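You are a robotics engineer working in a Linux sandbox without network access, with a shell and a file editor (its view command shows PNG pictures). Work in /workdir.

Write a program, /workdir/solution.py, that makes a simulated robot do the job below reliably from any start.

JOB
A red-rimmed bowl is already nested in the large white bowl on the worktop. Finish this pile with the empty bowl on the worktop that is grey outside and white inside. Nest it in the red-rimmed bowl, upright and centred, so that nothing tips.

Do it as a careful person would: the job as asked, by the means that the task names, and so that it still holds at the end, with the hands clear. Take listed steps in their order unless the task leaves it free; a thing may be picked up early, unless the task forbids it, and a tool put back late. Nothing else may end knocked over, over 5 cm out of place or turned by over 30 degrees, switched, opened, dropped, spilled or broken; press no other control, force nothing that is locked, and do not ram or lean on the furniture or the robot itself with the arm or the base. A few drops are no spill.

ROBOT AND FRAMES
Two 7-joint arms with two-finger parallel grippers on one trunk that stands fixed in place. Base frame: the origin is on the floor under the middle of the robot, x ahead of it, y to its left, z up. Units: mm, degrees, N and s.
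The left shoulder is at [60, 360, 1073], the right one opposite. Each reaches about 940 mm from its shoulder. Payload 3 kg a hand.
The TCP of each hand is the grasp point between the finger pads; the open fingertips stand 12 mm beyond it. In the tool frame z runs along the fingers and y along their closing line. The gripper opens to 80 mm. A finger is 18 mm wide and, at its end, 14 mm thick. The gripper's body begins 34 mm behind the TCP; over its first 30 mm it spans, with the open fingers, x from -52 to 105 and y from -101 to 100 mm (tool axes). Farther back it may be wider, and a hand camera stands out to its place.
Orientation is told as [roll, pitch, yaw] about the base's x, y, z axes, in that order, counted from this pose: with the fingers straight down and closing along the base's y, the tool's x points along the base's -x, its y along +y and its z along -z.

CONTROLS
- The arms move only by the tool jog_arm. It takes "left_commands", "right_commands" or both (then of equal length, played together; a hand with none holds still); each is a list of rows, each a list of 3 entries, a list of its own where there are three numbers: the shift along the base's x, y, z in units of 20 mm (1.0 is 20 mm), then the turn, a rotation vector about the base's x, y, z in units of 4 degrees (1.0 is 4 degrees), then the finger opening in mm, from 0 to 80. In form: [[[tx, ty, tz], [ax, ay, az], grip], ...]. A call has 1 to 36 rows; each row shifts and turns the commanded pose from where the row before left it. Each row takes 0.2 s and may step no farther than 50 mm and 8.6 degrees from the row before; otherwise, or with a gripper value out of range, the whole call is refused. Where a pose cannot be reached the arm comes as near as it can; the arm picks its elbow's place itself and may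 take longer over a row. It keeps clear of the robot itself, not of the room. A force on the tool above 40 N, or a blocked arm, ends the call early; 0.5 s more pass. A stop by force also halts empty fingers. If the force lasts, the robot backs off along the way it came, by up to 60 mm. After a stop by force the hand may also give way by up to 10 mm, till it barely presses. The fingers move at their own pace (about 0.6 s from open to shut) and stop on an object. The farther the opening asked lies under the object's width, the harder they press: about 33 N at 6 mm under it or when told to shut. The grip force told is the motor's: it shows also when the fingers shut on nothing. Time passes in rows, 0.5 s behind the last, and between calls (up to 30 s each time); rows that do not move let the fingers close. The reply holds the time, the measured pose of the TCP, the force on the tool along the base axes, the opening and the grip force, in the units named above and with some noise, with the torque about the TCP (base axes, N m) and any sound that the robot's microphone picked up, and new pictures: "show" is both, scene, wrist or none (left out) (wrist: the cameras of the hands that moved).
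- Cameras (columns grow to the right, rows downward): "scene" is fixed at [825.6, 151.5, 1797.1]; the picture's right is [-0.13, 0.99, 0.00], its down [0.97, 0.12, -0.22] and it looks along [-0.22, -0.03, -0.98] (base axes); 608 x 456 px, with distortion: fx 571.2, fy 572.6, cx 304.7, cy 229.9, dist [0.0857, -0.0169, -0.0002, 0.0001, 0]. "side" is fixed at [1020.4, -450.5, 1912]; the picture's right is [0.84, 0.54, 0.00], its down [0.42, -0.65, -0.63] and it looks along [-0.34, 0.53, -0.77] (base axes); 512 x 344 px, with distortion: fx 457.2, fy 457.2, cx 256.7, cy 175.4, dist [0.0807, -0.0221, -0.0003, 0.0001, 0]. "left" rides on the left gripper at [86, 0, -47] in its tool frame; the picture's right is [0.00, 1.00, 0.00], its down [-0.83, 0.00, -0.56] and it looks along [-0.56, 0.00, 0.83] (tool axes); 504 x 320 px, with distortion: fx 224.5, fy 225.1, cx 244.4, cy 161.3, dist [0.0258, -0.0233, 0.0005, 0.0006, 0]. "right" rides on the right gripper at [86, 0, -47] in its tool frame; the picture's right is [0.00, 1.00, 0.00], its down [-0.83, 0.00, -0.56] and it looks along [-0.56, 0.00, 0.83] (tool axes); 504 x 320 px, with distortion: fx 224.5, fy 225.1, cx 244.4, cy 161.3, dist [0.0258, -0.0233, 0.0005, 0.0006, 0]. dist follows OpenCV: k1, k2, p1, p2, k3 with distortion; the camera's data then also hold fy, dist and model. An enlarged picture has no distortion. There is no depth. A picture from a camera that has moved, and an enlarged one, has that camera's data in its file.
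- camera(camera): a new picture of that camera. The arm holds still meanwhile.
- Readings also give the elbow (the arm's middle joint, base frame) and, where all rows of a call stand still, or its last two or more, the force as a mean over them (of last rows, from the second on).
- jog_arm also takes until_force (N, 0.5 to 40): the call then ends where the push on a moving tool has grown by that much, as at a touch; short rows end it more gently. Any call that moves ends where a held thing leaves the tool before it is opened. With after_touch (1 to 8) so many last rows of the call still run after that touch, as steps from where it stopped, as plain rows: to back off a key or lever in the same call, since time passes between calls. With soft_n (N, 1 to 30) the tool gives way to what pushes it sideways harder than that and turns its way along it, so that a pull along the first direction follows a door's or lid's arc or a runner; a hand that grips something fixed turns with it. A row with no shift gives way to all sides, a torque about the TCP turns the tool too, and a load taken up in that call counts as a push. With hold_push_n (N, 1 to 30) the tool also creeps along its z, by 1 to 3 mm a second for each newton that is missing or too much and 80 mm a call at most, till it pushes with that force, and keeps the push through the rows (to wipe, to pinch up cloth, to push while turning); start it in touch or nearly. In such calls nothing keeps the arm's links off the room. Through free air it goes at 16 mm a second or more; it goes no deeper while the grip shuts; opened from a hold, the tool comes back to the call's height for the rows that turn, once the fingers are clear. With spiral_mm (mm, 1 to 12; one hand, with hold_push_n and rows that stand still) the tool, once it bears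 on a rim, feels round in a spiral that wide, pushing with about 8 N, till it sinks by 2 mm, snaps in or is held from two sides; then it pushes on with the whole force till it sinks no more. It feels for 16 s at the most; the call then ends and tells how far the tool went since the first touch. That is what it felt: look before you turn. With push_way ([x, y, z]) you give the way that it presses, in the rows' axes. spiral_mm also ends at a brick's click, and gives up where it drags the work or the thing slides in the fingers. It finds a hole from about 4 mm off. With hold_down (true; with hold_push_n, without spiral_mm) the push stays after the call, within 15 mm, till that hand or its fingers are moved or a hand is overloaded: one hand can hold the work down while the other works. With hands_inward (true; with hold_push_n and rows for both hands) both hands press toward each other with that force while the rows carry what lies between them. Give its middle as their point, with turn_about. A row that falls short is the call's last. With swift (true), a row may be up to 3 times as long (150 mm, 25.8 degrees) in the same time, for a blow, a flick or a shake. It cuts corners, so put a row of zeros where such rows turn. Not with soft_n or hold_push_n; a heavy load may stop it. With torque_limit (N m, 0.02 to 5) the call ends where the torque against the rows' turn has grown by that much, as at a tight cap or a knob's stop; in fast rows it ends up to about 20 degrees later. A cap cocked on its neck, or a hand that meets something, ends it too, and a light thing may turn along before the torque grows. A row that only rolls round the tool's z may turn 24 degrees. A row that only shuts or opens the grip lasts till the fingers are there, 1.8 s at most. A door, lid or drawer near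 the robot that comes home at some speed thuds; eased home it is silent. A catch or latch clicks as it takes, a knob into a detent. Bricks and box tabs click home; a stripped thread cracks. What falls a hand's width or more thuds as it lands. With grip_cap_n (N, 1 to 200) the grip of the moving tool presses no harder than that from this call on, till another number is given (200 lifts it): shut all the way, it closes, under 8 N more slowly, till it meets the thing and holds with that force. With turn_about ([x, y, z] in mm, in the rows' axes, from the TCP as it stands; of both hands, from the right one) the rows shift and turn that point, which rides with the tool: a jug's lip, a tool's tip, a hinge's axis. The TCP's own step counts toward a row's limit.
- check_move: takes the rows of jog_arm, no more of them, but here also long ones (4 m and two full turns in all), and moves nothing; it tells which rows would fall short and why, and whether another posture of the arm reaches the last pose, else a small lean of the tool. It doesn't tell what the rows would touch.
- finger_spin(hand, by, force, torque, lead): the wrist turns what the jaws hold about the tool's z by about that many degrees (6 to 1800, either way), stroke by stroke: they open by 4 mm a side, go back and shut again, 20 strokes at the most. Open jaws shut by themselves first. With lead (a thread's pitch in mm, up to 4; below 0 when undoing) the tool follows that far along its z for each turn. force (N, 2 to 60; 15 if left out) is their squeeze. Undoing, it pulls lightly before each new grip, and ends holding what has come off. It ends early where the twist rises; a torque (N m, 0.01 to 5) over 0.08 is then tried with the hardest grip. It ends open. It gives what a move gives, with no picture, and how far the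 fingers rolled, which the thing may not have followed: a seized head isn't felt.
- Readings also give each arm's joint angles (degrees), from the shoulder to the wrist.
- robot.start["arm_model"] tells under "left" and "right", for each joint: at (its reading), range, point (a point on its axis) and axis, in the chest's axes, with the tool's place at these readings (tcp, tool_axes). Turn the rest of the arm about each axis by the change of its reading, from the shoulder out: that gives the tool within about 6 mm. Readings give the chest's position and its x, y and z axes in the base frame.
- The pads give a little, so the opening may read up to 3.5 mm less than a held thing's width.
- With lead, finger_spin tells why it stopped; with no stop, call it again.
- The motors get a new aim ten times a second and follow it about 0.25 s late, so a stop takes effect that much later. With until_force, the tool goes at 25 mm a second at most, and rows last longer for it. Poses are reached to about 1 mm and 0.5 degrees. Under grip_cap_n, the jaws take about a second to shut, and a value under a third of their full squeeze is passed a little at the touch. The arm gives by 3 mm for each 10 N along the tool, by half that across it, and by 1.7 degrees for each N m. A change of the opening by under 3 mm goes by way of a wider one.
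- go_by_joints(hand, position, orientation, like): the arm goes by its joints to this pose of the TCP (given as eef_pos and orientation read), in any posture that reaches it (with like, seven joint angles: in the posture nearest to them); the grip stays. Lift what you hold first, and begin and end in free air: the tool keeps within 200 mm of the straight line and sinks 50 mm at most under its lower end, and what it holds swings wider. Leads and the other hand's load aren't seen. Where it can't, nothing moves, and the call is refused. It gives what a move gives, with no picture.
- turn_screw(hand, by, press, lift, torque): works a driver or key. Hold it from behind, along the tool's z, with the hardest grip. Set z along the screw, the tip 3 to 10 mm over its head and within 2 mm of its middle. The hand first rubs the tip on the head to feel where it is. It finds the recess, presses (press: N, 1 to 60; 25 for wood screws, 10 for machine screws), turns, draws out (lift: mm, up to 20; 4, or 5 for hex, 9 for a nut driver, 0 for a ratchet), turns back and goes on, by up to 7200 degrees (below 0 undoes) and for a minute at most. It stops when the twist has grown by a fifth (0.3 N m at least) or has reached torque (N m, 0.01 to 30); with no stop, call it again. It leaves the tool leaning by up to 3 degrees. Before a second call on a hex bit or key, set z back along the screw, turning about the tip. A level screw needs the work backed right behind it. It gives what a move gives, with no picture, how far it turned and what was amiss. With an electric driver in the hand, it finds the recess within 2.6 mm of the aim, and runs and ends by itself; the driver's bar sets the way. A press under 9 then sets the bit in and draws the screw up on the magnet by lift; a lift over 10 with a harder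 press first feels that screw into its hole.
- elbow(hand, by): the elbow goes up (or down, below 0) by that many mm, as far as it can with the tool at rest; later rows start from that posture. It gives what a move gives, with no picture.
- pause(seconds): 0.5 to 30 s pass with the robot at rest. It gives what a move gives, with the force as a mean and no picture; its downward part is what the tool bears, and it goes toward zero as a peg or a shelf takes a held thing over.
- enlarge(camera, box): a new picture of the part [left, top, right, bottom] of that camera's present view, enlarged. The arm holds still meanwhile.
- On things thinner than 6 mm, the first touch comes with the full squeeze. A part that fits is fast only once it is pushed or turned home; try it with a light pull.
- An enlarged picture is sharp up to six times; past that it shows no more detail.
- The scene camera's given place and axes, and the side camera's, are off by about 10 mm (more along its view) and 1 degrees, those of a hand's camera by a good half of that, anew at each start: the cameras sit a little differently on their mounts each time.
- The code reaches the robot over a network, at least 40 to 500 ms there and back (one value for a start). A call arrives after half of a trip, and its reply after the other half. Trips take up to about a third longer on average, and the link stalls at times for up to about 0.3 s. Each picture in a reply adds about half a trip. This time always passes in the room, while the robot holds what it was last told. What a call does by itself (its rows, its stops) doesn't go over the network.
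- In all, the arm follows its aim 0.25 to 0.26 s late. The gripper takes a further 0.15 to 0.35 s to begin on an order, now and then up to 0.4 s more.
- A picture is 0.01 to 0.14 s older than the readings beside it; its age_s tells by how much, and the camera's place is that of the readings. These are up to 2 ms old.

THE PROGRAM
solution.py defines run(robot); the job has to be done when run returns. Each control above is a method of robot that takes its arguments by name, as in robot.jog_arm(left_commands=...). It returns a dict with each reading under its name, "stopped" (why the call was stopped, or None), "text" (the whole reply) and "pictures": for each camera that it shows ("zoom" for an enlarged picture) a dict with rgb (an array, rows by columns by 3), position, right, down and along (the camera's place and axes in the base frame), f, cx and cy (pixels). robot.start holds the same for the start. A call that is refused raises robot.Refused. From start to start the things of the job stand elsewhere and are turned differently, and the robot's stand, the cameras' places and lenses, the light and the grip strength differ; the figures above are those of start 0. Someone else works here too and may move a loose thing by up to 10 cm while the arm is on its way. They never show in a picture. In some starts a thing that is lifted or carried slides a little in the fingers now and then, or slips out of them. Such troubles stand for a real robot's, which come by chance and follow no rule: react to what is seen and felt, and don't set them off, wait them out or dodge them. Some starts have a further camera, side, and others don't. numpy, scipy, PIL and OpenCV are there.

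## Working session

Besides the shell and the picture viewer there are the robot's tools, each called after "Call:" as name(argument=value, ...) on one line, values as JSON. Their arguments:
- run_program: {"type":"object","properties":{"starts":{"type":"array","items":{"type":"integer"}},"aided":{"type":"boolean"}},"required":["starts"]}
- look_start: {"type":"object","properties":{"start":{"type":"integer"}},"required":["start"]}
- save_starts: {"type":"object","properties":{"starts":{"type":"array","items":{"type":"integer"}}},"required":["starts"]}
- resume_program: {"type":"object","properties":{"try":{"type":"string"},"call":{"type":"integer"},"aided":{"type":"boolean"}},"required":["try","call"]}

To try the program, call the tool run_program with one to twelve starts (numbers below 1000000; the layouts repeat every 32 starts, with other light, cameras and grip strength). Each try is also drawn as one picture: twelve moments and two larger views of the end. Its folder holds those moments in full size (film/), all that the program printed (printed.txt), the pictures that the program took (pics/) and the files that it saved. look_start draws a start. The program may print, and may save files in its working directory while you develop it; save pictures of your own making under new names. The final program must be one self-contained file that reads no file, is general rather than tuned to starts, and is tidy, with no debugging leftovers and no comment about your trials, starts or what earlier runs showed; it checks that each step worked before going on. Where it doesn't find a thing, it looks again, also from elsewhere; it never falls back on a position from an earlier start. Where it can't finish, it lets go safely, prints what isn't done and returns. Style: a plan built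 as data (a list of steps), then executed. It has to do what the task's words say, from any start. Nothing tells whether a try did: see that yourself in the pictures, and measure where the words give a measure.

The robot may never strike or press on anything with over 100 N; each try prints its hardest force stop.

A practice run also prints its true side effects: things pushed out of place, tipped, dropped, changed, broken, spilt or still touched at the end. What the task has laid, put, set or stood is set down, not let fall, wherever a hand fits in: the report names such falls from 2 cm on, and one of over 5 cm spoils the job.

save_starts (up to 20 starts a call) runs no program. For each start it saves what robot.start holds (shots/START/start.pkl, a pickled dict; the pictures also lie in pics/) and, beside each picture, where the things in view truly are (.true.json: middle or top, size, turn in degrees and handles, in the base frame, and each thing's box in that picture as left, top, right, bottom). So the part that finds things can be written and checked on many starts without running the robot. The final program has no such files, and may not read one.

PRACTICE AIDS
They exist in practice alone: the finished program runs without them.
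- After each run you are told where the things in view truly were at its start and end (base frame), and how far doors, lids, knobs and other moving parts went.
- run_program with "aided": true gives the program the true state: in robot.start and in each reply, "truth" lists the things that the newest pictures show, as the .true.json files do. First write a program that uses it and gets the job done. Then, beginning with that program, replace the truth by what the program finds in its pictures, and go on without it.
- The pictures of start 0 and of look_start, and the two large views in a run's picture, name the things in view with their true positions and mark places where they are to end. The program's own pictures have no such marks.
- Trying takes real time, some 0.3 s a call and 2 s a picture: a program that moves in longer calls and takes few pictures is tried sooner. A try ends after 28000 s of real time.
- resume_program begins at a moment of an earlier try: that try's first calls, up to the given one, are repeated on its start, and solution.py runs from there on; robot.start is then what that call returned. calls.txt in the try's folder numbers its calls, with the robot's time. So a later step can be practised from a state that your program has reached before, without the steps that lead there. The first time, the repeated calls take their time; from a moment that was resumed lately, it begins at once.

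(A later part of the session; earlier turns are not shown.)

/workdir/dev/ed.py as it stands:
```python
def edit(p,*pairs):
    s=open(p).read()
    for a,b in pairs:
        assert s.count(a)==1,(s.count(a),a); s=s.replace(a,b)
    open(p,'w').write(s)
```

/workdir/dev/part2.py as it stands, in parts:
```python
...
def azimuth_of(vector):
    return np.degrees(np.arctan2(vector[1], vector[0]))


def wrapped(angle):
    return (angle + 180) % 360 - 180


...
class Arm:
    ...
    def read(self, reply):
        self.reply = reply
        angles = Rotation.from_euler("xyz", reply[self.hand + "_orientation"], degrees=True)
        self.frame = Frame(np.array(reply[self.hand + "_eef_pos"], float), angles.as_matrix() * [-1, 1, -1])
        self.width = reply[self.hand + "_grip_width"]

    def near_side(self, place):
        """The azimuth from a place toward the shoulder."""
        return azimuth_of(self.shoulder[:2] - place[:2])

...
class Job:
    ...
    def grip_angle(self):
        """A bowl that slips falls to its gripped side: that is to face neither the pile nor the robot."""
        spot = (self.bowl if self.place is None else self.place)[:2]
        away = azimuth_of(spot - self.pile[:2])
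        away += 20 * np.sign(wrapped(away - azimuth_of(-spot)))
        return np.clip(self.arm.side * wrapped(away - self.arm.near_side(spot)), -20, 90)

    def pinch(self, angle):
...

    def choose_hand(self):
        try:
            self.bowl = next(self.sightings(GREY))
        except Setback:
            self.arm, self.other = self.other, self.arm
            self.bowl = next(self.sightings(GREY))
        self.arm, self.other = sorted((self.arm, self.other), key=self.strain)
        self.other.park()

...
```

```bash
cd /workdir && python - <<'EOF'
import sys; sys.path.insert(0,'dev')
from ed import edit
edit('dev/part2.py',
('''        """A bowl that slips falls to its gripped side: that is to face neither the pile nor the robot."""
''','''        """Where to grip, round from the shoulder's side. A bowl that slips falls toward its gripped
        side, so that side faces away from the pile and from the worktop's edge by the robot."""
'''),
('''        away += 20 * np.sign(wrapped(away - azimuth_of(-spot)))
        return np.clip(self.arm.side * wrapped(away - self.arm.near_side(spot)), -20, 90)
''','''        inward = 20 * np.sign(wrapped(away - azimuth_of(-spot)))
        return np.clip(self.arm.side * wrapped(away + inward - self.arm.near_side(spot)), -20, 90)
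'''),
('''    def choose_hand(self):
        try:
''','''    def choose_hand(self):
        """Find the grey bowl, searching with either hand if need be, and take the nearer arm."""
        try:
'''),
)
EOF
cat dev/part1.py dev/part2.py > solution.py; cp solution.py dev/sol.py; cp solution.py dev/final_v26.py; awk 'length>110{print FNR": "length}' solution.py; python -c "import ast;ast.parse(open('solution.py').read())"; grep -nE 'open\(|truth|pickle|print\(' solution.py; md5sum solution.py
```

```text
811:            print(f"Setback at '{step.name}': {trouble}")
819:                print("Not done: " + ", ".join(names[names.index(step.name):]))
821:    print(f"Nested: the grey bowl leans by {tilt_of(job.bowl):.1f} degrees "
74d1a16a62b9157717c974ea570d5d8e  solution.py
```

Call:
run_program(starts=[1020,2039,3126,4121,50001,60018,70004,81234,90011,123456,234567,345678])

```text
start 1020: the program ran to its end; ended at 72 s after 22 calls; force stops 0; side effects: none; picture: runs/026_start1020/film.png
truly, at the start (base frame, mm): cereal bowl middle [514.0, -325.0, 884.0], turned -115.0 degrees; noodle bowl top [580.0, -550.0, 865.0], turned -90.0 degrees; domed steel lid middle [688.0, 102.0, 963.0], turned -90.0 degrees; dark red dishcloth middle [617.0, -82.0, 860.0], its own corners [[556.0, -17.0, 857.0], [555.0, -142.0, 857.0], [560.0, -145.0, 863.0], [559.0, -20.0, 863.0]], 52% lying open; noodle bowl middle [580.0, -550.0, 899.0], turned -90.0 degrees; large white bowl middle [580.0, -550.0, 893.0], turned -90.0 degrees; shallow steel pan middle [688.0, 102.0, 896.0], turned -90.0 degrees; chopper cord middle [778.0, 129.0, 955.0]; cooker power key middle [553.0, 264.0, 910.0], slid to -0.0 (shut 0.0, open 2.0); dark steel tray middle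 [705.0, 31.0, 858.0], turned -90.0 degrees
truly, at the end (base frame, mm): cereal bowl middle [578.0, -549.0, 908.0], turned -50.0 degrees; noodle bowl top [578.0, -549.0, 865.0], turned -90.0 degrees; cooker less key middle [553.0, 328.0, 910.0], slid to -0.0 (shut 0.0, open 2.0); cooker more key middle [553.0, 297.0, 910.0], slid to -0.0 (shut 0.0, open 2.0); cooker power key middle [553.0, 264.0, 910.0], slid to -0.0 (shut 0.0, open 2.0); steel stock pot middle [755.0, 374.0, 1005.0], turned -90.0 degrees; noodle bowl middle [578.0, -549.0, 899.0], turned -90.0 degrees; large white bowl middle [579.0, -549.0, 893.0], turned -90.0 degrees; black induction cooker middle [707.0, 373.0, 880.0], turned -90.0 degrees; steel chopper bowl middle [531.0, 631.0, 916.0], turned -66.0 degrees; domed steel lid middle [688.0, 102.0, 963.0], turned -90.0 degrees
truly, parts that move: cooker power key slides from 0 (shut) to 2 (open) mm: -0 at the start, -0 to -0 on the way, -0 at the end; cooker less key slides from 0 (shut) to 2 (open) mm: -0 at the start, -0 to -0 on the way, -0 at the end; cooker more key slides from 0 (shut) to 2 (open) mm: -0 at the start, -0 to -0 on the way, -0 at the end
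Nested: the grey bowl leans by 0.5 degrees and is 1.8 mm off the middle.

start 2039: the program ran to its end; ended at 92 s after 29 calls; force stops 0; side effects: none; picture: runs/026_start2039/film.png
truly, at the start (base frame, mm): cereal bowl middle [805.0, 183.0, 884.0], turned -32.0 degrees; noodle bowl top [940.0, 22.0, 865.0], turned -45.0 degrees; dark red dishcloth middle [636.0, 379.0, 860.0], its own corners [[547.0, 381.0, 857.0], [634.0, 292.0, 857.0], [640.0, 294.0, 863.0], [550.0, 381.0, 863.0]], 52% lying open; domed steel lid middle [556.0, 559.0, 963.0], turned -45.0 degrees; shallow steel pan middle [556.0, 559.0, 896.0], turned -45.0 degrees; dark steel tray middle [618.0, 521.0, 858.0], turned -45.0 degrees; chopper cord middle [601.0, 642.0, 955.0]
truly, at the end (base frame, mm): cereal bowl middle [934.0, 22.0, 909.0], turned -24.0 degrees; noodle bowl top [937.0, 23.0, 865.0], turned -45.0 degrees; domed steel lid middle [556.0, 559.0, 963.0], turned -45.0 degrees; shallow steel pan middle [556.0, 559.0, 896.0], turned -45.0 degrees; dark red dishcloth middle [636.0, 379.0, 860.0], its own corners [[547.0, 381.0, 857.0], [634.0, 292.0, 857.0], [640.0, 294.0, 863.0], [550.0, 381.0, 863.0]], 52% lying open; chopper cord middle [601.0, 642.0, 955.0]; dark steel tray middle [618.0, 521.0, 858.0], turned -45.0 degrees
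truly, parts that move: top right drawer unit drawer slides from 0 (shut) to 495 (open) mm: 0 at the start, 0 to 0 on the way, 0 at the end; second right drawer unit drawer slides from 0 (shut) to 495 (open) mm: 0 at the start, 0 to 0 on the way, 0 at the end
Setback at 'lift the bowl': stopped in row 9 (left hand): the held thing left the tool; the commanded pose is now the measured one
Nested: the grey bowl leans by 1.4 degrees and is 2.4 mm off the middle.

start 3126: the program ran to its end; ended at 91 s after 28 calls; force stops 0; side effects: none; picture: runs/026_start3126/film.png
truly, at the start (base frame, mm): cereal bowl middle [657.0, 177.0, 884.0], turned 148.0 degrees; noodle bowl top [870.0, 92.0, 865.0], turned -45.0 degrees; dark red dishcloth middle [565.0, 449.0, 860.0], its own corners [[476.0, 452.0, 857.0], [564.0, 362.0, 857.0], [569.0, 365.0, 863.0], [480.0, 452.0, 863.0]], 52% lying open; domed steel lid middle [485.0, 629.0, 963.0], turned -45.0 degrees; shallow steel pan middle [485.0, 629.0, 896.0], turned -45.0 degrees; dark steel tray middle [547.0, 591.0, 858.0], turned -45.0 degrees; chopper cord middle [530.0, 712.0, 955.0]
truly, at the end (base frame, mm): cereal bowl middle [868.0, 93.0, 909.0], turned 169.0 degrees; noodle bowl top [866.0, 92.0, 865.0], turned -45.0 degrees; domed steel lid middle [485.0, 629.0, 963.0], turned -45.0 degrees; dark red dishcloth middle [565.0, 449.0, 860.0], its own corners [[476.0, 452.0, 857.0], [564.0, 362.0, 857.0], [569.0, 365.0, 863.0], [480.0, 452.0, 863.0]], 52% lying open; shallow steel pan middle [485.0, 629.0, 896.0], turned -45.0 degrees
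truly, parts that move: top right drawer unit drawer slides from 0 (shut) to 495 (open) mm: 0 at the start, 0 to 0 on the way, 0 at the end; second right drawer unit drawer slides from 0 (shut) to 495 (open) mm: 0 at the start, 0 to 0 on the way, 0 at the end
Nested: the grey bowl leans by 2.0 degrees and is 0.9 mm off the middle.

start 4121: the program ran to its end; ended at 103 s after 36 calls; force stops 0; side effects: none; picture: runs/026_start4121/film.png
truly, at the start (base frame, mm): cereal bowl middle [596.0, 138.0, 884.0], turned -123.0 degrees; noodle bowl top [870.0, 22.0, 865.0], turned -45.0 degrees; dark red dishcloth middle [565.0, 379.0, 860.0], its own corners [[476.0, 381.0, 857.0], [564.0, 292.0, 857.0], [569.0, 294.0, 863.0], [480.0, 381.0, 863.0]], 52% lying open; domed steel lid middle [485.0, 559.0, 963.0], turned -45.0 degrees
truly, at the end (base frame, mm): cereal bowl middle [863.0, 23.0, 909.0], turned -80.0 degrees; noodle bowl top [866.0, 23.0, 865.0], turned -45.0 degrees; domed steel lid middle [485.0, 559.0, 963.0], turned -45.0 degrees; dark red dishcloth middle [565.0, 379.0, 860.0], its own corners [[476.0, 381.0, 857.0], [564.0, 292.0, 857.0], [569.0, 294.0, 863.0], [480.0, 381.0, 863.0]], 52% lying open; chopper cord middle [530.0, 642.0, 955.0]; shallow steel pan middle [485.0, 559.0, 896.0], turned -45.0 degrees; dark steel tray middle [547.0, 521.0, 858.0], turned -45.0 degrees
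truly, parts that move: top right drawer unit drawer slides from 0 (shut) to 495 (open) mm: 0 at the start, 0 to 0 on the way, 0 at the end; second right drawer unit drawer slides from 0 (shut) to 495 (open) mm: 0 at the start, 0 to 0 on the way, 0 at the end
Setback at 'lift the bowl': stopped in row 9 (left hand): the held thing left the tool; the commanded pose is now the measured one
Setback at 'lift the bowl': stopped in row 8 (left hand): the held thing left the tool; the commanded pose is now the measured one
Nested: the grey bowl leans by 3.0 degrees and is 1.6 mm off the middle.

start 50001: the program ran to its end; ended at 83 s after 28 calls; force stops 0; side effects: none; picture: runs/026_start50001/film.png
truly, at the start (base frame, mm): cereal bowl middle [781.0, 241.0, 884.0], turned -116.0 degrees; noodle bowl top [905.0, -14.0, 865.0], turned -45.0 degrees; domed steel lid middle [520.0, 523.0, 963.0], turned -45.0 degrees; dark red dishcloth middle [600.0, 343.0, 860.0], its own corners [[512.0, 346.0, 857.0], [599.0, 257.0, 857.0], [605.0, 259.0, 863.0], [515.0, 346.0, 863.0]], 52% lying open; noodle bowl middle [905.0, -14.0, 899.0], turned -45.0 degrees; shallow steel pan middle [520.0, 523.0, 896.0], turned -45.0 degrees
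truly, at the end (base frame, mm): cereal bowl middle [904.0, -15.0, 910.0], turned -111.0 degrees; noodle bowl top [903.0, -14.0, 865.0], turned -44.0 degrees; domed steel lid middle [520.0, 523.0, 963.0], turned -45.0 degrees; chopper cord middle [565.0, 606.0, 955.0]; shallow steel pan middle [520.0, 523.0, 896.0], turned -45.0 degrees; dark red dishcloth middle [600.0, 343.0, 860.0], its own corners [[512.0, 346.0, 857.0], [599.0, 257.0, 857.0], [605.0, 259.0, 863.0], [515.0, 346.0, 863.0]], 52% lying open; dark steel tray middle [582.0, 485.0, 858.0], turned -45.0 degrees
truly, parts that move: top right drawer unit drawer slides from 0 (shut) to 495 (open) mm: 0 at the start, 0 to 0 on the way, 0 at the end; second right drawer unit drawer slides from 0 (shut) to 495 (open) mm: 0 at the start, 0 to 0 on the way, 0 at the end
Nested: the grey bowl leans by 0.5 degrees and is 0.6 mm off the middle.

start 60018: the program ran to its end; ended at 100 s after 29 calls; force stops 0; side effects: none; picture: runs/026_start60018/film.png
truly, at the start (base frame, mm): cereal bowl middle [694.0, 113.0, 884.0], turned -176.0 degrees; noodle bowl top [905.0, -14.0, 865.0], turned -45.0 degrees; dark red dishcloth middle [600.0, 343.0, 860.0], its own corners [[512.0, 346.0, 857.0], [599.0, 256.0, 857.0], [605.0, 258.0, 863.0], [515.0, 345.0, 863.0]], 52% lying open; noodle bowl middle [905.0, -14.0, 899.0], turned -45.0 degrees; domed steel lid middle [520.0, 523.0, 963.0], turned -45.0 degrees
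truly, at the end (base frame, mm): cereal bowl middle [906.0, -16.0, 910.0], turned -158.0 degrees; noodle bowl top [906.0, -16.0, 865.0], turned -45.0 degrees; domed steel lid middle [520.0, 523.0, 963.0], turned -45.0 degrees; chopper cord middle [566.0, 606.0, 955.0]; shallow steel pan middle [520.0, 523.0, 896.0], turned -45.0 degrees; dark red dishcloth middle [600.0, 343.0, 860.0], its own corners [[512.0, 346.0, 857.0], [599.0, 256.0, 857.0], [605.0, 258.0, 863.0], [515.0, 345.0, 863.0]], 52% lying open; dark steel tray middle [583.0, 485.0, 858.0], turned -45.0 degrees
truly, parts that move: top right drawer unit drawer slides from 0 (shut) to 495 (open) mm: 0 at the start, 0 to 0 on the way, 0 at the end; second right drawer unit drawer slides from 0 (shut) to 495 (open) mm: 0 at the start, 0 to 0 on the way, 0 at the end
Nested: the grey bowl leans by 0.2 degrees and is 1.1 mm off the middle.

start 70004: the program ran to its end; ended at 72 s after 22 calls; force stops 0; side effects: none; picture: runs/026_start70004/film.png
truly, at the start (base frame, mm): cereal bowl middle [731.0, 347.0, 884.0], turned -26.0 degrees; noodle bowl top [870.0, 92.0, 865.0], turned -45.0 degrees; domed steel lid middle [485.0, 630.0, 963.0], turned -45.0 degrees; chopper cord middle [530.0, 712.0, 955.0]; shallow steel pan middle [485.0, 630.0, 896.0], turned -45.0 degrees; dark red dishcloth middle [565.0, 449.0, 860.0], its own corners [[476.0, 452.0, 857.0], [564.0, 363.0, 857.0], [569.0, 365.0, 863.0], [480.0, 452.0, 863.0]], 52% lying open; dark steel tray middle [547.0, 591.0, 858.0], turned -45.0 degrees; cooker power key middle [275.0, 648.0, 910.0], slid to -0.0 (shut 0.0, open 2.0); noodle bowl middle [870.0, 92.0, 899.0], turned -45.0 degrees; cooker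 more key middle [251.0, 672.0, 910.0], slid to -0.0 (shut 0.0, open 2.0); large white bowl middle [870.0, 92.0, 893.0], turned -45.0 degrees
truly, at the end (base frame, mm): cereal bowl middle [868.0, 93.0, 908.0], turned -26.0 degrees; noodle bowl top [867.0, 92.0, 865.0], turned -45.0 degrees; domed steel lid middle [485.0, 630.0, 963.0], turned -45.0 degrees; dark red dishcloth middle [565.0, 449.0, 860.0], its own corners [[476.0, 452.0, 857.0], [564.0, 363.0, 857.0], [569.0, 365.0, 863.0], [480.0, 452.0, 863.0]], 52% lying open; shallow steel pan middle [485.0, 630.0, 896.0], turned -45.0 degrees
truly, parts that move: cooker power key slides from 0 (shut) to 2 (open) mm: -0 at the start, -0 to -0 on the way, -0 at the end; cooker more key slides from 0 (shut) to 2 (open) mm: -0 at the start, -0 to -0 on the way, -0 at the end; top right drawer unit drawer slides from 0 (shut) to 495 (open) mm: 0 at the start, 0 to 0 on the way, 0 at the end; second right drawer unit drawer slides from 0 (shut) to 495 (open) mm: 0 at the start, 0 to 0 on the way, 0 at the end
Nested: the grey bowl leans by 1.2 degrees and is 0.8 mm off the middle.

start 81234: the program ran to its end; ended at 104 s after 37 calls; force stops 0; side effects: none; picture: runs/026_start81234/film.png
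truly, at the start (base frame, mm): cereal bowl middle [694.0, 113.0, 884.0], turned -176.0 degrees; noodle bowl top [905.0, -14.0, 865.0], turned -45.0 degrees; dark red dishcloth middle [600.0, 343.0, 860.0], its own corners [[512.0, 346.0, 857.0], [599.0, 256.0, 857.0], [605.0, 258.0, 863.0], [515.0, 345.0, 863.0]], 52% lying open; domed steel lid middle [520.0, 523.0, 963.0], turned -45.0 degrees; shallow steel pan middle [520.0, 523.0, 896.0], turned -45.0 degrees; dark steel tray middle [583.0, 485.0, 858.0], turned -45.0 degrees; chopper cord middle [566.0, 606.0, 955.0]
truly, at the end (base frame, mm): cereal bowl middle [903.0, -13.0, 909.0], turned -160.0 degrees; noodle bowl top [903.0, -13.0, 865.0], turned -45.0 degrees; domed steel lid middle [520.0, 523.0, 963.0], turned -45.0 degrees; chopper cord middle [566.0, 606.0, 955.0]; shallow steel pan middle [520.0, 523.0, 896.0], turned -45.0 degrees; dark red dishcloth middle [600.0, 343.0, 860.0], its own corners [[512.0, 346.0, 857.0], [599.0, 256.0, 857.0], [605.0, 258.0, 863.0], [515.0, 345.0, 863.0]], 52% lying open; cooker power key middle [311.0, 542.0, 910.0], slid to -0.0 (shut 0.0, open 2.0); dark steel tray middle [583.0, 485.0, 858.0], turned -45.0 degrees; cooker more key middle [287.0, 566.0, 910.0], slid to -0.0 (shut 0.0, open 2.0)
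truly, parts that move: top right drawer unit drawer slides from 0 (shut) to 495 (open) mm: 0 at the start, 0 to 0 on the way, 0 at the end; second right drawer unit drawer slides from 0 (shut) to 495 (open) mm: 0 at the start, 0 to 0 on the way, 0 at the end; cooker power key slides from 0 (shut) to 2 (open) mm: -0 at the start, -0 to -0 on the way, -0 at the end; cooker more key slides from 0 (shut) to 2 (open) mm: -0 at the start, -0 to -0 on the way, -0 at the end
Setback at 'lift the bowl': stopped in row 8 (left hand): the held thing left the tool; the commanded pose is now the measured one
Nested: the grey bowl leans by 0.5 degrees and is 1.6 mm off the middle.

start 90011: the program ran to its end; ended at 92 s after 28 calls; force stops 0; side effects: none; picture: runs/026_start90011/film.png
truly, at the start (base frame, mm): cereal bowl middle [783.0, 260.0, 884.0], turned -154.0 degrees; noodle bowl top [870.0, 21.0, 865.0], turned -45.0 degrees; domed steel lid middle [485.0, 559.0, 963.0], turned -45.0 degrees; dark red dishcloth middle [565.0, 378.0, 860.0], its own corners [[476.0, 381.0, 857.0], [564.0, 292.0, 857.0], [569.0, 294.0, 863.0], [480.0, 381.0, 863.0]], 52% lying open; chopper cord middle [530.0, 641.0, 955.0]; shallow steel pan middle [485.0, 559.0, 896.0], turned -45.0 degrees; dark steel tray middle [547.0, 520.0, 858.0], turned -45.0 degrees
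truly, at the end (base frame, mm): cereal bowl middle [868.0, 22.0, 908.0], turned -145.0 degrees; noodle bowl top [868.0, 22.0, 865.0], turned -45.0 degrees; domed steel lid middle [485.0, 559.0, 963.0], turned -45.0 degrees; dark red dishcloth middle [565.0, 378.0, 860.0], its own corners [[476.0, 381.0, 857.0], [564.0, 292.0, 857.0], [569.0, 294.0, 863.0], [480.0, 381.0, 863.0]], 52% lying open; chopper cord middle [530.0, 641.0, 955.0]; shallow steel pan middle [485.0, 559.0, 896.0], turned -45.0 degrees; dark steel tray middle [547.0, 520.0, 858.0], turned -45.0 degrees
truly, parts that move: top right drawer unit drawer slides from 0 (shut) to 495 (open) mm: 0 at the start, 0 to 0 on the way, 0 at the end; second right drawer unit drawer slides from 0 (shut) to 495 (open) mm: 0 at the start, 0 to 0 on the way, 0 at the end
Nested: the grey bowl leans by 0.2 degrees and is 1.0 mm off the middle.

start 123456: the program ran to its end; ended at 80 s after 22 calls; force stops 0; side effects: none; picture: runs/026_start123456/film.png
truly, at the start (base frame, mm): cereal bowl middle [724.0, 321.0, 884.0], turned 93.0 degrees; noodle bowl top [834.0, 57.0, 865.0], turned -45.0 degrees; domed steel lid middle [450.0, 594.0, 963.0], turned -45.0 degrees; dark red dishcloth middle [530.0, 414.0, 860.0], its own corners [[441.0, 416.0, 857.0], [528.0, 327.0, 857.0], [534.0, 329.0, 863.0], [444.0, 416.0, 863.0]], 52% lying open; shallow steel pan middle [450.0, 594.0, 896.0], turned -45.0 degrees; dark steel tray middle [512.0, 556.0, 858.0], turned -45.0 degrees; chopper cord middle [495.0, 677.0, 955.0]
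truly, at the end (base frame, mm): cereal bowl middle [833.0, 59.0, 908.0], turned 94.0 degrees; noodle bowl top [831.0, 58.0, 865.0], turned -45.0 degrees; domed steel lid middle [450.0, 594.0, 963.0], turned -45.0 degrees; dark red dishcloth middle [530.0, 414.0, 860.0], its own corners [[441.0, 416.0, 857.0], [528.0, 327.0, 857.0], [534.0, 329.0, 863.0], [444.0, 416.0, 863.0]], 52% lying open; shallow steel pan middle [450.0, 594.0, 896.0], turned -45.0 degrees; chopper cord middle [495.0, 677.0, 955.0]; dark steel tray middle [512.0, 556.0, 858.0], turned -45.0 degrees
truly, parts that move: top right drawer unit drawer slides from 0 (shut) to 495 (open) mm: 0 at the start, 0 to 0 on the way, 0 at the end; second right drawer unit drawer slides from 0 (shut) to 495 (open) mm: 0 at the start, 0 to 0 on the way, 0 at the end
Nested: the grey bowl leans by 1.9 degrees and is 0.8 mm off the middle.

start 234567: the program ran to its end; ended at 68 s after 22 calls; force stops 0; side effects: none; picture: runs/026_start234567/film.png
truly, at the start (base frame, mm): cereal bowl middle [629.0, 222.0, 884.0], turned 99.0 degrees; noodle bowl top [870.0, 92.0, 865.0], turned -45.0 degrees; dark red dishcloth middle [565.0, 449.0, 860.0], its own corners [[476.0, 452.0, 857.0], [564.0, 362.0, 857.0], [569.0, 365.0, 863.0], [480.0, 452.0, 863.0]], 52% lying open; domed steel lid middle [485.0, 629.0, 963.0], turned -45.0 degrees; shallow steel pan middle [485.0, 629.0, 896.0], turned -45.0 degrees; dark steel tray middle [547.0, 591.0, 858.0], turned -45.0 degrees
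truly, at the end (base frame, mm): cereal bowl middle [869.0, 93.0, 908.0], turned 115.0 degrees; noodle bowl top [867.0, 93.0, 865.0], turned -45.0 degrees; domed steel lid middle [485.0, 629.0, 963.0], turned -45.0 degrees; dark red dishcloth middle [565.0, 449.0, 860.0], its own corners [[476.0, 452.0, 857.0], [564.0, 362.0, 857.0], [569.0, 365.0, 863.0], [480.0, 452.0, 863.0]], 52% lying open; shallow steel pan middle [485.0, 629.0, 896.0], turned -45.0 degrees
truly, parts that move: top right drawer unit drawer slides from 0 (shut) to 495 (open) mm: 0 at the start, 0 to 0 on the way, 0 at the end; second right drawer unit drawer slides from 0 (shut) to 495 (open) mm: 0 at the start, 0 to 0 on the way, 0 at the end
Nested: the grey bowl leans by 1.8 degrees and is 0.9 mm off the middle.

start 345678: the program ran to its end; ended at 112 s after 33 calls; force stops 0; side effects: none; picture: runs/026_start345678/film.png
truly, at the start (base frame, mm): cereal bowl middle [658.0, 219.0, 884.0], turned 106.0 degrees; noodle bowl top [870.0, 92.0, 865.0], turned -45.0 degrees; domed steel lid middle [485.0, 630.0, 963.0], turned -45.0 degrees; dark red dishcloth middle [565.0, 449.0, 860.0], its own corners [[476.0, 452.0, 857.0], [564.0, 363.0, 857.0], [569.0, 365.0, 863.0], [480.0, 452.0, 863.0]], 52% lying open; shallow steel pan middle [485.0, 630.0, 896.0], turned -45.0 degrees; dark steel tray middle [547.0, 591.0, 858.0], turned -45.0 degrees; chopper cord middle [530.0, 712.0, 955.0]; cooker power key middle [275.0, 648.0, 910.0], slid to -0.0 (shut 0.0, open 2.0)
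truly, at the end (base frame, mm): cereal bowl middle [867.0, 95.0, 908.0], turned 155.0 degrees; noodle bowl top [867.0, 94.0, 865.0], turned -44.0 degrees; domed steel lid middle [485.0, 630.0, 963.0], turned -45.0 degrees; dark red dishcloth middle [565.0, 449.0, 860.0], its own corners [[476.0, 452.0, 857.0], [564.0, 363.0, 857.0], [569.0, 365.0, 863.0], [480.0, 452.0, 863.0]], 52% lying open; shallow steel pan middle [485.0, 630.0, 896.0], turned -45.0 degrees
truly, parts that move: cooker power key slides from 0 (shut) to 2 (open) mm: -0 at the start, -0 to -0 on the way, -0 at the end; top right drawer unit drawer slides from 0 (shut) to 495 (open) mm: 0 at the start, 0 to 0 on the way, 0 at the end; second right drawer unit drawer slides from 0 (shut) to 495 (open) mm: 0 at the start, 0 to 0 on the way, 0 at the end
Setback at 'lift the bowl': the bowl hangs by its edge
Nested: the grey bowl leans by 0.8 degrees and is 1.7 mm off the middle.
```

Call:
run_program(starts=[400028,410024,420013,430008,440016,450021,460030,470003,480009,490031,500026,510005])

```text
start 400028: the program ran to its end; ended at 95 s after 29 calls; force stops 0; side effects: none; picture: runs/027_start400028/film.png
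truly, at the start (base frame, mm): cereal bowl middle [514.0, -325.0, 884.0], turned -115.0 degrees; noodle bowl top [580.0, -550.0, 865.0], turned -90.0 degrees; noodle bowl middle [580.0, -550.0, 899.0], turned -90.0 degrees; large white bowl middle [580.0, -550.0, 893.0], turned -90.0 degrees; domed steel lid middle [688.0, 102.0, 963.0], turned -90.0 degrees; dark red dishcloth middle [617.0, -82.0, 860.0], its own corners [[556.0, -17.0, 857.0], [555.0, -142.0, 857.0], [560.0, -145.0, 863.0], [559.0, -20.0, 863.0]], 52% lying open; shallow steel pan middle [688.0, 102.0, 896.0], turned -90.0 degrees; chopper cord middle [778.0, 129.0, 955.0]; dark steel tray middle [705.0, 31.0, 858.0], turned -90.0 degrees
truly, at the end (base frame, mm): cereal bowl middle [580.0, -549.0, 908.0], turned -51.0 degrees; noodle bowl top [578.0, -549.0, 865.0], turned -91.0 degrees; crescent key middle [518.0, 624.0, 1173.0], slid to -0.0 (shut 0.0, open 3.0); pulse key middle [544.0, 638.0, 1173.0], slid to -0.0 (shut 0.0, open 3.0); teal chopper motor middle [512.0, 621.0, 1083.0], turned -152.0 degrees; cooker less key middle [553.0, 328.0, 910.0], slid to -0.0 (shut 0.0, open 2.0); cooker more key middle [553.0, 297.0, 910.0], slid to -0.0 (shut 0.0, open 2.0); cooker power key middle [553.0, 264.0, 910.0], slid to -0.0 (shut 0.0, open 2.0); teal chopper lid middle [531.0, 631.0, 992.0], turned -66.0 degrees; steel stock pot middle [755.0, 374.0, 1005.0], turned -90.0 degrees; noodle bowl middle [578.0, -549.0, 899.0], turned -91.0 degrees; large white bowl middle [580.0, -550.0, 893.0], turned -90.0 degrees; black induction cooker middle [707.0, 373.0, 880.0], turned -90.0 degrees; steel chopper bowl middle [531.0, 631.0, 916.0], turned -66.0 degrees; white chopper spindle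 middle [531.0, 631.0, 931.0], turned -90.0 degrees; domed steel lid middle [688.0, 102.0, 963.0], turned -90.0 degrees
truly, parts that move: crescent key slides from 0 (shut) to 3 (open) mm: -0 at the start, -0 to -0 on the way, -0 at the end; pulse key slides from 0 (shut) to 3 (open) mm: -0 at the start, -0 to -0 on the way, -0 at the end; cooker less key slides from 0 (shut) to 2 (open) mm: -0 at the start, -0 to -0 on the way, -0 at the end; cooker more key slides from 0 (shut) to 2 (open) mm: -0 at the start, -0 to -0 on the way, -0 at the end; cooker power key slides from 0 (shut) to 2 (open) mm: -0 at the start, -0 to -0 on the way, -0 at the end
Setback at 'lift the bowl': stopped in row 9 (right hand): the held thing left the tool; the commanded pose is now the measured one
Nested: the grey bowl leans by 1.5 degrees and is 1.3 mm off the middle.

start 410024: the program ran to its end; ended at 92 s after 29 calls; force stops 0; side effects: none; picture: runs/027_start410024/film.png
truly, at the start (base frame, mm): cereal bowl middle [699.0, 81.0, 884.0], turned -132.0 degrees; noodle bowl top [905.0, -14.0, 865.0], turned -45.0 degrees; domed steel lid middle [520.0, 523.0, 963.0], turned -45.0 degrees; dark red dishcloth middle [600.0, 343.0, 860.0], its own corners [[512.0, 346.0, 857.0], [599.0, 257.0, 857.0], [605.0, 259.0, 863.0], [515.0, 346.0, 863.0]], 52% lying open; shallow steel pan middle [520.0, 523.0, 896.0], turned -45.0 degrees; dark steel tray middle [582.0, 485.0, 858.0], turned -45.0 degrees; chopper cord middle [565.0, 606.0, 955.0]
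truly, at the end (base frame, mm): cereal bowl middle [907.0, -15.0, 909.0], turned -160.0 degrees; noodle bowl top [907.0, -15.0, 865.0], turned -44.0 degrees; domed steel lid middle [520.0, 523.0, 963.0], turned -45.0 degrees; chopper cord middle [565.0, 606.0, 955.0]; shallow steel pan middle [520.0, 523.0, 896.0], turned -45.0 degrees; dark red dishcloth middle [600.0, 343.0, 860.0], its own corners [[512.0, 346.0, 857.0], [599.0, 257.0, 857.0], [605.0, 259.0, 863.0], [515.0, 346.0, 863.0]], 52% lying open; dark steel tray middle [582.0, 485.0, 858.0], turned -45.0 degrees
truly, parts that move: top right drawer unit drawer slides from 0 (shut) to 495 (open) mm: 0 at the start, 0 to 0 on the way, 0 at the end; second right drawer unit drawer slides from 0 (shut) to 495 (open) mm: 0 at the start, 0 to 0 on the way, 0 at the end
Setback at 'lift the bowl': stopped in row 10 (left hand): the held thing left the tool; the commanded pose is now the measured one
Nested: the grey bowl leans by 0.1 degrees and is 0.8 mm off the middle.

start 420013: the program ran to its end; ended at 96 s after 31 calls; force stops 0; side effects: none; picture: runs/027_start420013/film.png
truly, at the start (base frame, mm): cereal bowl middle [698.0, 231.0, 884.0], turned 15.0 degrees; noodle bowl top [870.0, 21.0, 865.0], turned -45.0 degrees; domed steel lid middle [485.0, 559.0, 963.0], turned -45.0 degrees; dark red dishcloth middle [565.0, 378.0, 860.0], its own corners [[476.0, 381.0, 857.0], [564.0, 292.0, 857.0], [569.0, 294.0, 863.0], [480.0, 381.0, 863.0]], 52% lying open; chopper cord middle [530.0, 641.0, 955.0]; shallow steel pan middle [485.0, 559.0, 896.0], turned -45.0 degrees; dark steel tray middle [547.0, 520.0, 858.0], turned -45.0 degrees
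truly, at the end (base frame, mm): cereal bowl middle [869.0, 21.0, 910.0], turned 25.0 degrees; noodle bowl top [872.0, 20.0, 865.0], turned -44.0 degrees; domed steel lid middle [485.0, 559.0, 963.0], turned -45.0 degrees; dark red dishcloth middle [565.0, 378.0, 860.0], its own corners [[476.0, 381.0, 857.0], [564.0, 292.0, 857.0], [569.0, 294.0, 863.0], [480.0, 381.0, 863.0]], 52% lying open; chopper cord middle [530.0, 641.0, 955.0]; shallow steel pan middle [485.0, 559.0, 896.0], turned -45.0 degrees; dark steel tray middle [547.0, 520.0, 858.0], turned -45.0 degrees; cooker power key middle [275.0, 578.0, 910.0], slid to -0.0 (shut 0.0, open 2.0)
truly, parts that move: top right drawer unit drawer slides from 0 (shut) to 495 (open) mm: 0 at the start, 0 to 0 on the way, 0 at the end; second right drawer unit drawer slides from 0 (shut) to 495 (open) mm: 0 at the start, 0 to 0 on the way, 0 at the end; cooker power key slides from 0 (shut) to 2 (open) mm: -0 at the start, -0 to -0 on the way, -0 at the end
Setback at 'lift the bowl': stopped in row 8 (left hand): the held thing left the tool; the commanded pose is now the measured one
Nested: the grey bowl leans by 2.2 degrees and is 2.8 mm off the middle.

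start 430008: the program ran to its end; ended at 107 s after 35 calls; force stops 0; side effects: none; picture: runs/027_start430008/film.png
truly, at the start (base frame, mm): cereal bowl middle [687.0, 108.0, 884.0], turned 84.0 degrees; noodle bowl top [905.0, -14.0, 865.0], turned -45.0 degrees; dark red dishcloth middle [600.0, 343.0, 860.0], its own corners [[512.0, 346.0, 857.0], [599.0, 256.0, 857.0], [605.0, 258.0, 863.0], [515.0, 345.0, 863.0]], 52% lying open; domed steel lid middle [520.0, 523.0, 963.0], turned -45.0 degrees; shallow steel pan middle [520.0, 523.0, 896.0], turned -45.0 degrees; dark steel tray middle [583.0, 485.0, 858.0], turned -45.0 degrees; chopper cord middle [566.0, 606.0, 955.0]
truly, at the end (base frame, mm): cereal bowl middle [905.0, -16.0, 909.0], turned 112.0 degrees; noodle bowl top [904.0, -13.0, 865.0], turned -47.0 degrees; domed steel lid middle [520.0, 523.0, 963.0], turned -45.0 degrees; chopper cord middle [566.0, 606.0, 955.0]; shallow steel pan middle [520.0, 523.0, 896.0], turned -45.0 degrees; dark red dishcloth middle [600.0, 343.0, 860.0], its own corners [[512.0, 346.0, 857.0], [599.0, 256.0, 857.0], [605.0, 258.0, 863.0], [515.0, 345.0, 863.0]], 52% lying open; dark steel tray middle [583.0, 485.0, 858.0], turned -45.0 degrees
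truly, parts that move: top right drawer unit drawer slides from 0 (shut) to 495 (open) mm: 0 at the start, 0 to 0 on the way, 0 at the end; second right drawer unit drawer slides from 0 (shut) to 495 (open) mm: 0 at the start, 0 to 0 on the way, 0 at the end
Setback at 'lift the bowl': stopped in row 10 (left hand): the held thing left the tool; the commanded pose is now the measured one
Nested: the grey bowl leans by 4.3 degrees and is 1.1 mm off the middle.

start 440016: the program ran to its end; ended at 68 s after 22 calls; force stops 0; side effects: none; picture: runs/027_start440016/film.png
truly, at the start (base frame, mm): cereal bowl middle [643.0, 176.0, 884.0], turned -17.0 degrees; noodle bowl top [905.0, 57.0, 865.0], turned -45.0 degrees; dark red dishcloth middle [600.0, 414.0, 860.0], its own corners [[512.0, 416.0, 857.0], [599.0, 327.0, 857.0], [605.0, 329.0, 863.0], [515.0, 416.0, 863.0]], 52% lying open; domed steel lid middle [520.0, 594.0, 963.0], turned -45.0 degrees
truly, at the end (base frame, mm): cereal bowl middle [900.0, 56.0, 909.0], turned 0.0 degrees; noodle bowl top [901.0, 57.0, 865.0], turned -45.0 degrees; domed steel lid middle [520.0, 594.0, 963.0], turned -45.0 degrees; dark red dishcloth middle [600.0, 414.0, 860.0], its own corners [[512.0, 416.0, 857.0], [599.0, 327.0, 857.0], [605.0, 329.0, 863.0], [515.0, 416.0, 863.0]], 52% lying open; shallow steel pan middle [520.0, 594.0, 896.0], turned -45.0 degrees; chopper cord middle [566.0, 677.0, 955.0]; dark steel tray middle [583.0, 556.0, 858.0], turned -45.0 degrees
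truly, parts that move: top right drawer unit drawer slides from 0 (shut) to 495 (open) mm: 0 at the start, 0 to 0 on the way, 0 at the end; second right drawer unit drawer slides from 0 (shut) to 495 (open) mm: 0 at the start, 0 to 0 on the way, 0 at the end
Nested: the grey bowl leans by 1.9 degrees and is 1.4 mm off the middle.

start 450021: the program ran to its end; ended at 79 s after 28 calls; force stops 0; side effects: none; picture: runs/027_start450021/film.png
truly, at the start (base frame, mm): cereal bowl middle [706.0, 253.0, 884.0], turned -46.0 degrees; noodle bowl top [870.0, 92.0, 865.0], turned -45.0 degrees; dark red dishcloth middle [565.0, 449.0, 860.0], its own corners [[476.0, 452.0, 857.0], [564.0, 363.0, 857.0], [569.0, 365.0, 863.0], [480.0, 452.0, 863.0]], 52% lying open; domed steel lid middle [485.0, 630.0, 963.0], turned -45.0 degrees; shallow steel pan middle [485.0, 630.0, 896.0], turned -45.0 degrees; dark steel tray middle [547.0, 591.0, 858.0], turned -45.0 degrees; chopper cord middle [530.0, 712.0, 955.0]
truly, at the end (base frame, mm): cereal bowl middle [867.0, 93.0, 910.0], turned -33.0 degrees; noodle bowl top [867.0, 93.0, 865.0], turned -45.0 degrees; domed steel lid middle [485.0, 630.0, 963.0], turned -45.0 degrees; dark red dishcloth middle [565.0, 449.0, 860.0], its own corners [[476.0, 452.0, 857.0], [564.0, 363.0, 857.0], [569.0, 365.0, 863.0], [480.0, 452.0, 863.0]], 52% lying open; shallow steel pan middle [485.0, 630.0, 896.0], turned -45.0 degrees
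truly, parts that move: top right drawer unit drawer slides from 0 (shut) to 495 (open) mm: 0 at the start, 0 to 0 on the way, 0 at the end; second right drawer unit drawer slides from 0 (shut) to 495 (open) mm: 0 at the start, 0 to 0 on the way, 0 at the end
Nested: the grey bowl leans by 0.8 degrees and is 1.0 mm off the middle.

start 460030: the program ran to its end; ended at 86 s after 28 calls; force stops 0; side effects: none; picture: runs/027_start460030/film.png
truly, at the start (base frame, mm): cereal bowl middle [808.0, 187.0, 884.0], turned 61.0 degrees; noodle bowl top [905.0, -14.0, 865.0], turned -45.0 degrees; domed steel lid middle [520.0, 523.0, 963.0], turned -45.0 degrees; dark red dishcloth middle [600.0, 343.0, 860.0], its own corners [[512.0, 346.0, 857.0], [599.0, 256.0, 857.0], [605.0, 258.0, 863.0], [515.0, 345.0, 863.0]], 52% lying open; shallow steel pan middle [520.0, 523.0, 896.0], turned -45.0 degrees; dark steel tray middle [583.0, 485.0, 858.0], turned -45.0 degrees; chopper cord middle [566.0, 606.0, 955.0]
truly, at the end (base frame, mm): cereal bowl middle [902.0, -13.0, 908.0], turned 75.0 degrees; noodle bowl top [902.0, -12.0, 865.0], turned -45.0 degrees; domed steel lid middle [520.0, 523.0, 963.0], turned -45.0 degrees; chopper cord middle [566.0, 606.0, 955.0]; shallow steel pan middle [520.0, 523.0, 896.0], turned -45.0 degrees; dark red dishcloth middle [600.0, 343.0, 860.0], its own corners [[512.0, 346.0, 857.0], [599.0, 256.0, 857.0], [605.0, 258.0, 863.0], [515.0, 345.0, 863.0]], 52% lying open; dark steel tray middle [583.0, 485.0, 858.0], turned -45.0 degrees
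truly, parts that move: top right drawer unit drawer slides from 0 (shut) to 495 (open) mm: 0 at the start, 0 to 0 on the way, 0 at the end; second right drawer unit drawer slides from 0 (shut) to 495 (open) mm: 0 at the start, 0 to 0 on the way, 0 at the end
Nested: the grey bowl leans by 1.0 degrees and is 0.5 mm off the middle.

start 470003: the program ran to its end; ended at 86 s after 29 calls; force stops 0; side effects: none; picture: runs/027_start470003/film.png
truly, at the start (base frame, mm): cereal bowl middle [756.0, 213.0, 884.0], turned 57.0 degrees; noodle bowl top [905.0, 57.0, 865.0], turned -45.0 degrees; domed steel lid middle [520.0, 594.0, 963.0], turned -45.0 degrees; dark red dishcloth middle [600.0, 414.0, 860.0], its own corners [[512.0, 416.0, 857.0], [599.0, 327.0, 857.0], [605.0, 329.0, 863.0], [515.0, 416.0, 863.0]], 52% lying open
truly, at the end (base frame, mm): cereal bowl middle [901.0, 59.0, 909.0], turned 133.0 degrees; noodle bowl top [901.0, 57.0, 865.0], turned -45.0 degrees; domed steel lid middle [520.0, 594.0, 963.0], turned -45.0 degrees; dark red dishcloth middle [600.0, 414.0, 860.0], its own corners [[512.0, 416.0, 857.0], [599.0, 327.0, 857.0], [604.0, 329.0, 863.0], [515.0, 416.0, 863.0]], 52% lying open; shallow steel pan middle [520.0, 594.0, 896.0], turned -45.0 degrees; chopper cord middle [566.0, 677.0, 955.0]; dark steel tray middle [583.0, 556.0, 858.0], turned -45.0 degrees
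truly, parts that move: top right drawer unit drawer slides from 0 (shut) to 495 (open) mm: 0 at the start, 0 to 0 on the way, 0 at the end; cooker power key slides from 0 (shut) to 2 (open) mm: -0 at the start, -0 to -0 on the way, -0 at the end; second right drawer unit drawer slides from 0 (shut) to 495 (open) mm: 0 at the start, 0 to 0 on the way, 0 at the end
Setback at 'lift the bowl': stopped in row 10 (left hand): the held thing left the tool; the commanded pose is now the measured one
Nested: the grey bowl leans by 1.8 degrees and is 1.3 mm off the middle.

start 480009: the program ran to its end; ended at 69 s after 22 calls; force stops 0; side effects: none; picture: runs/027_start480009/film.png
truly, at the start (base frame, mm): cereal bowl middle [736.0, 145.0, 884.0], turned 26.0 degrees; noodle bowl top [905.0, -14.0, 865.0], turned -45.0 degrees; domed steel lid middle [520.0, 523.0, 963.0], turned -45.0 degrees; dark red dishcloth middle [600.0, 343.0, 860.0], its own corners [[512.0, 346.0, 857.0], [599.0, 256.0, 857.0], [605.0, 258.0, 863.0], [515.0, 345.0, 863.0]], 52% lying open; chopper cord middle [566.0, 606.0, 955.0]; shallow steel pan middle [520.0, 523.0, 896.0], turned -45.0 degrees; dark steel tray middle [583.0, 485.0, 858.0], turned -45.0 degrees
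truly, at the end (base frame, mm): cereal bowl middle [901.0, -15.0, 909.0], turned 37.0 degrees; noodle bowl top [901.0, -12.0, 865.0], turned -45.0 degrees; domed steel lid middle [520.0, 523.0, 963.0], turned -45.0 degrees; chopper cord middle [566.0, 606.0, 955.0]; shallow steel pan middle [520.0, 523.0, 896.0], turned -45.0 degrees; dark red dishcloth middle [600.0, 343.0, 860.0], its own corners [[512.0, 346.0, 857.0], [599.0, 256.0, 857.0], [605.0, 258.0, 863.0], [515.0, 345.0, 863.0]], 52% lying open; cooker power key middle [311.0, 542.0, 910.0], slid to -0.0 (shut 0.0, open 2.0); dark steel tray middle [583.0, 485.0, 858.0], turned -45.0 degrees; cooker more key middle [287.0, 566.0, 910.0], slid to -0.0 (shut 0.0, open 2.0)
truly, parts that move: top right drawer unit drawer slides from 0 (shut) to 495 (open) mm: 0 at the start, 0 to 0 on the way, 0 at the end; second right drawer unit drawer slides from 0 (shut) to 495 (open) mm: 0 at the start, 0 to 0 on the way, 0 at the end; cooker power key slides from 0 (shut) to 2 (open) mm: -0 at the start, -0 to -0 on the way, -0 at the end; cooker more key slides from 0 (shut) to 2 (open) mm: -0 at the start, -0 to -0 on the way, -0 at the end
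Nested: the grey bowl leans by 2.0 degrees and is 0.7 mm off the middle.

start 490031: the program ran to its end; ended at 89 s after 28 calls; force stops 0; side effects: none; picture: runs/027_start490031/film.png
truly, at the start (base frame, mm): cereal bowl middle [656.0, 168.0, 884.0], turned -129.0 degrees; noodle bowl top [870.0, 21.0, 865.0], turned -45.0 degrees; dark red dishcloth middle [565.0, 378.0, 860.0], its own corners [[476.0, 381.0, 857.0], [564.0, 292.0, 857.0], [569.0, 294.0, 863.0], [480.0, 381.0, 863.0]], 52% lying open; domed steel lid middle [485.0, 559.0, 963.0], turned -45.0 degrees; dark steel tray middle [547.0, 520.0, 858.0], turned -45.0 degrees; shallow steel pan middle [485.0, 559.0, 896.0], turned -45.0 degrees; chopper cord middle [530.0, 641.0, 955.0]; chopper plug middle [942.0, 475.0, 928.0], turned -45.0 degrees
truly, at the end (base frame, mm): cereal bowl middle [867.0, 23.0, 910.0], turned -111.0 degrees; noodle bowl top [867.0, 23.0, 865.0], turned -45.0 degrees; domed steel lid middle [485.0, 559.0, 963.0], turned -45.0 degrees; dark red dishcloth middle [565.0, 378.0, 860.0], its own corners [[476.0, 381.0, 857.0], [564.0, 292.0, 857.0], [569.0, 294.0, 863.0], [480.0, 381.0, 863.0]], 52% lying open; chopper cord middle [530.0, 641.0, 955.0]; shallow steel pan middle [485.0, 559.0, 896.0], turned -45.0 degrees; dark steel tray middle [547.0, 520.0, 858.0], turned -45.0 degrees
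truly, parts that move: top right drawer unit drawer slides from 0 (shut) to 495 (open) mm: 0 at the start, 0 to 0 on the way, 0 at the end; second right drawer unit drawer slides from 0 (shut) to 495 (open) mm: 0 at the start, 0 to 0 on the way, 0 at the end
Nested: the grey bowl leans by 0.0 degrees and is 1.0 mm off the middle.

start 500026: the program ran to its end; ended at 67 s after 22 calls; force stops 0; side effects: none; picture: runs/027_start500026/film.png
truly, at the start (base frame, mm): cereal bowl middle [745.0, 241.0, 884.0], turned -54.0 degrees; noodle bowl top [905.0, 57.0, 865.0], turned -45.0 degrees; dark red dishcloth middle [600.0, 414.0, 860.0], its own corners [[512.0, 416.0, 857.0], [599.0, 327.0, 857.0], [605.0, 329.0, 863.0], [515.0, 416.0, 863.0]], 52% lying open; domed steel lid middle [520.0, 594.0, 963.0], turned -45.0 degrees; shallow steel pan middle [520.0, 594.0, 896.0], turned -45.0 degrees; dark steel tray middle [583.0, 556.0, 858.0], turned -45.0 degrees; chopper cord middle [566.0, 677.0, 955.0]; cooker power key middle [311.0, 613.0, 910.0], slid to -0.0 (shut 0.0, open 2.0)
truly, at the end (base frame, mm): cereal bowl middle [902.0, 58.0, 908.0], turned -47.0 degrees; noodle bowl top [902.0, 57.0, 865.0], turned -46.0 degrees; domed steel lid middle [520.0, 594.0, 963.0], turned -45.0 degrees; dark red dishcloth middle [600.0, 414.0, 860.0], its own corners [[512.0, 416.0, 857.0], [599.0, 327.0, 857.0], [605.0, 329.0, 863.0], [515.0, 416.0, 863.0]], 52% lying open; shallow steel pan middle [520.0, 594.0, 896.0], turned -45.0 degrees; chopper cord middle [566.0, 677.0, 955.0]; dark steel tray middle [583.0, 556.0, 858.0], turned -45.0 degrees
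truly, parts that move: cooker power key slides from 0 (shut) to 2 (open) mm: -0 at the start, -0 to -0 on the way, -0 at the end; top right drawer unit drawer slides from 0 (shut) to 495 (open) mm: 0 at the start, 0 to 0 on the way, 0 at the end; second right drawer unit drawer slides from 0 (shut) to 495 (open) mm: 0 at the start, 0 to 0 on the way, 0 at the end
Nested: the grey bowl leans by 1.0 degrees and is 1.3 mm off the middle.

start 510005: the program ran to its end; ended at 70 s after 22 calls; force stops 0; side effects: none; picture: runs/027_start510005/film.png
truly, at the start (base frame, mm): cereal bowl middle [744.0, 309.0, 884.0], turned -146.0 degrees; noodle bowl top [834.0, 57.0, 865.0], turned -45.0 degrees; domed steel lid middle [449.0, 594.0, 963.0], turned -45.0 degrees; dark red dishcloth middle [530.0, 414.0, 860.0], its own corners [[441.0, 416.0, 857.0], [528.0, 327.0, 857.0], [534.0, 329.0, 863.0], [444.0, 416.0, 863.0]], 52% lying open; noodle bowl middle [834.0, 57.0, 899.0], turned -45.0 degrees; chopper cord middle [495.0, 677.0, 955.0]; shallow steel pan middle [449.0, 594.0, 896.0], turned -45.0 degrees; dark steel tray middle [512.0, 556.0, 858.0], turned -45.0 degrees; large white bowl middle [834.0, 57.0, 893.0], turned -45.0 degrees
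truly, at the end (base frame, mm): cereal bowl middle [830.0, 59.0, 908.0], turned -146.0 degrees; noodle bowl top [832.0, 58.0, 865.0], turned -45.0 degrees; domed steel lid middle [449.0, 594.0, 963.0], turned -45.0 degrees; dark red dishcloth middle [530.0, 414.0, 860.0], its own corners [[441.0, 416.0, 857.0], [528.0, 327.0, 857.0], [534.0, 329.0, 863.0], [444.0, 416.0, 863.0]], 52% lying open; shallow steel pan middle [449.0, 594.0, 896.0], turned -45.0 degrees; chopper cord middle [495.0, 677.0, 955.0]; dark steel tray middle [512.0, 556.0, 858.0], turned -45.0 degrees
truly, parts that move: top right drawer unit drawer slides from 0 (shut) to 495 (open) mm: 0 at the start, 0 to 0 on the way, 0 at the end; second right drawer unit drawer slides from 0 (shut) to 495 (open) mm: 0 at the start, 0 to 0 on the way, 0 at the end
Nested: the grey bowl leans by 1.9 degrees and is 2.0 mm off the middle.
```

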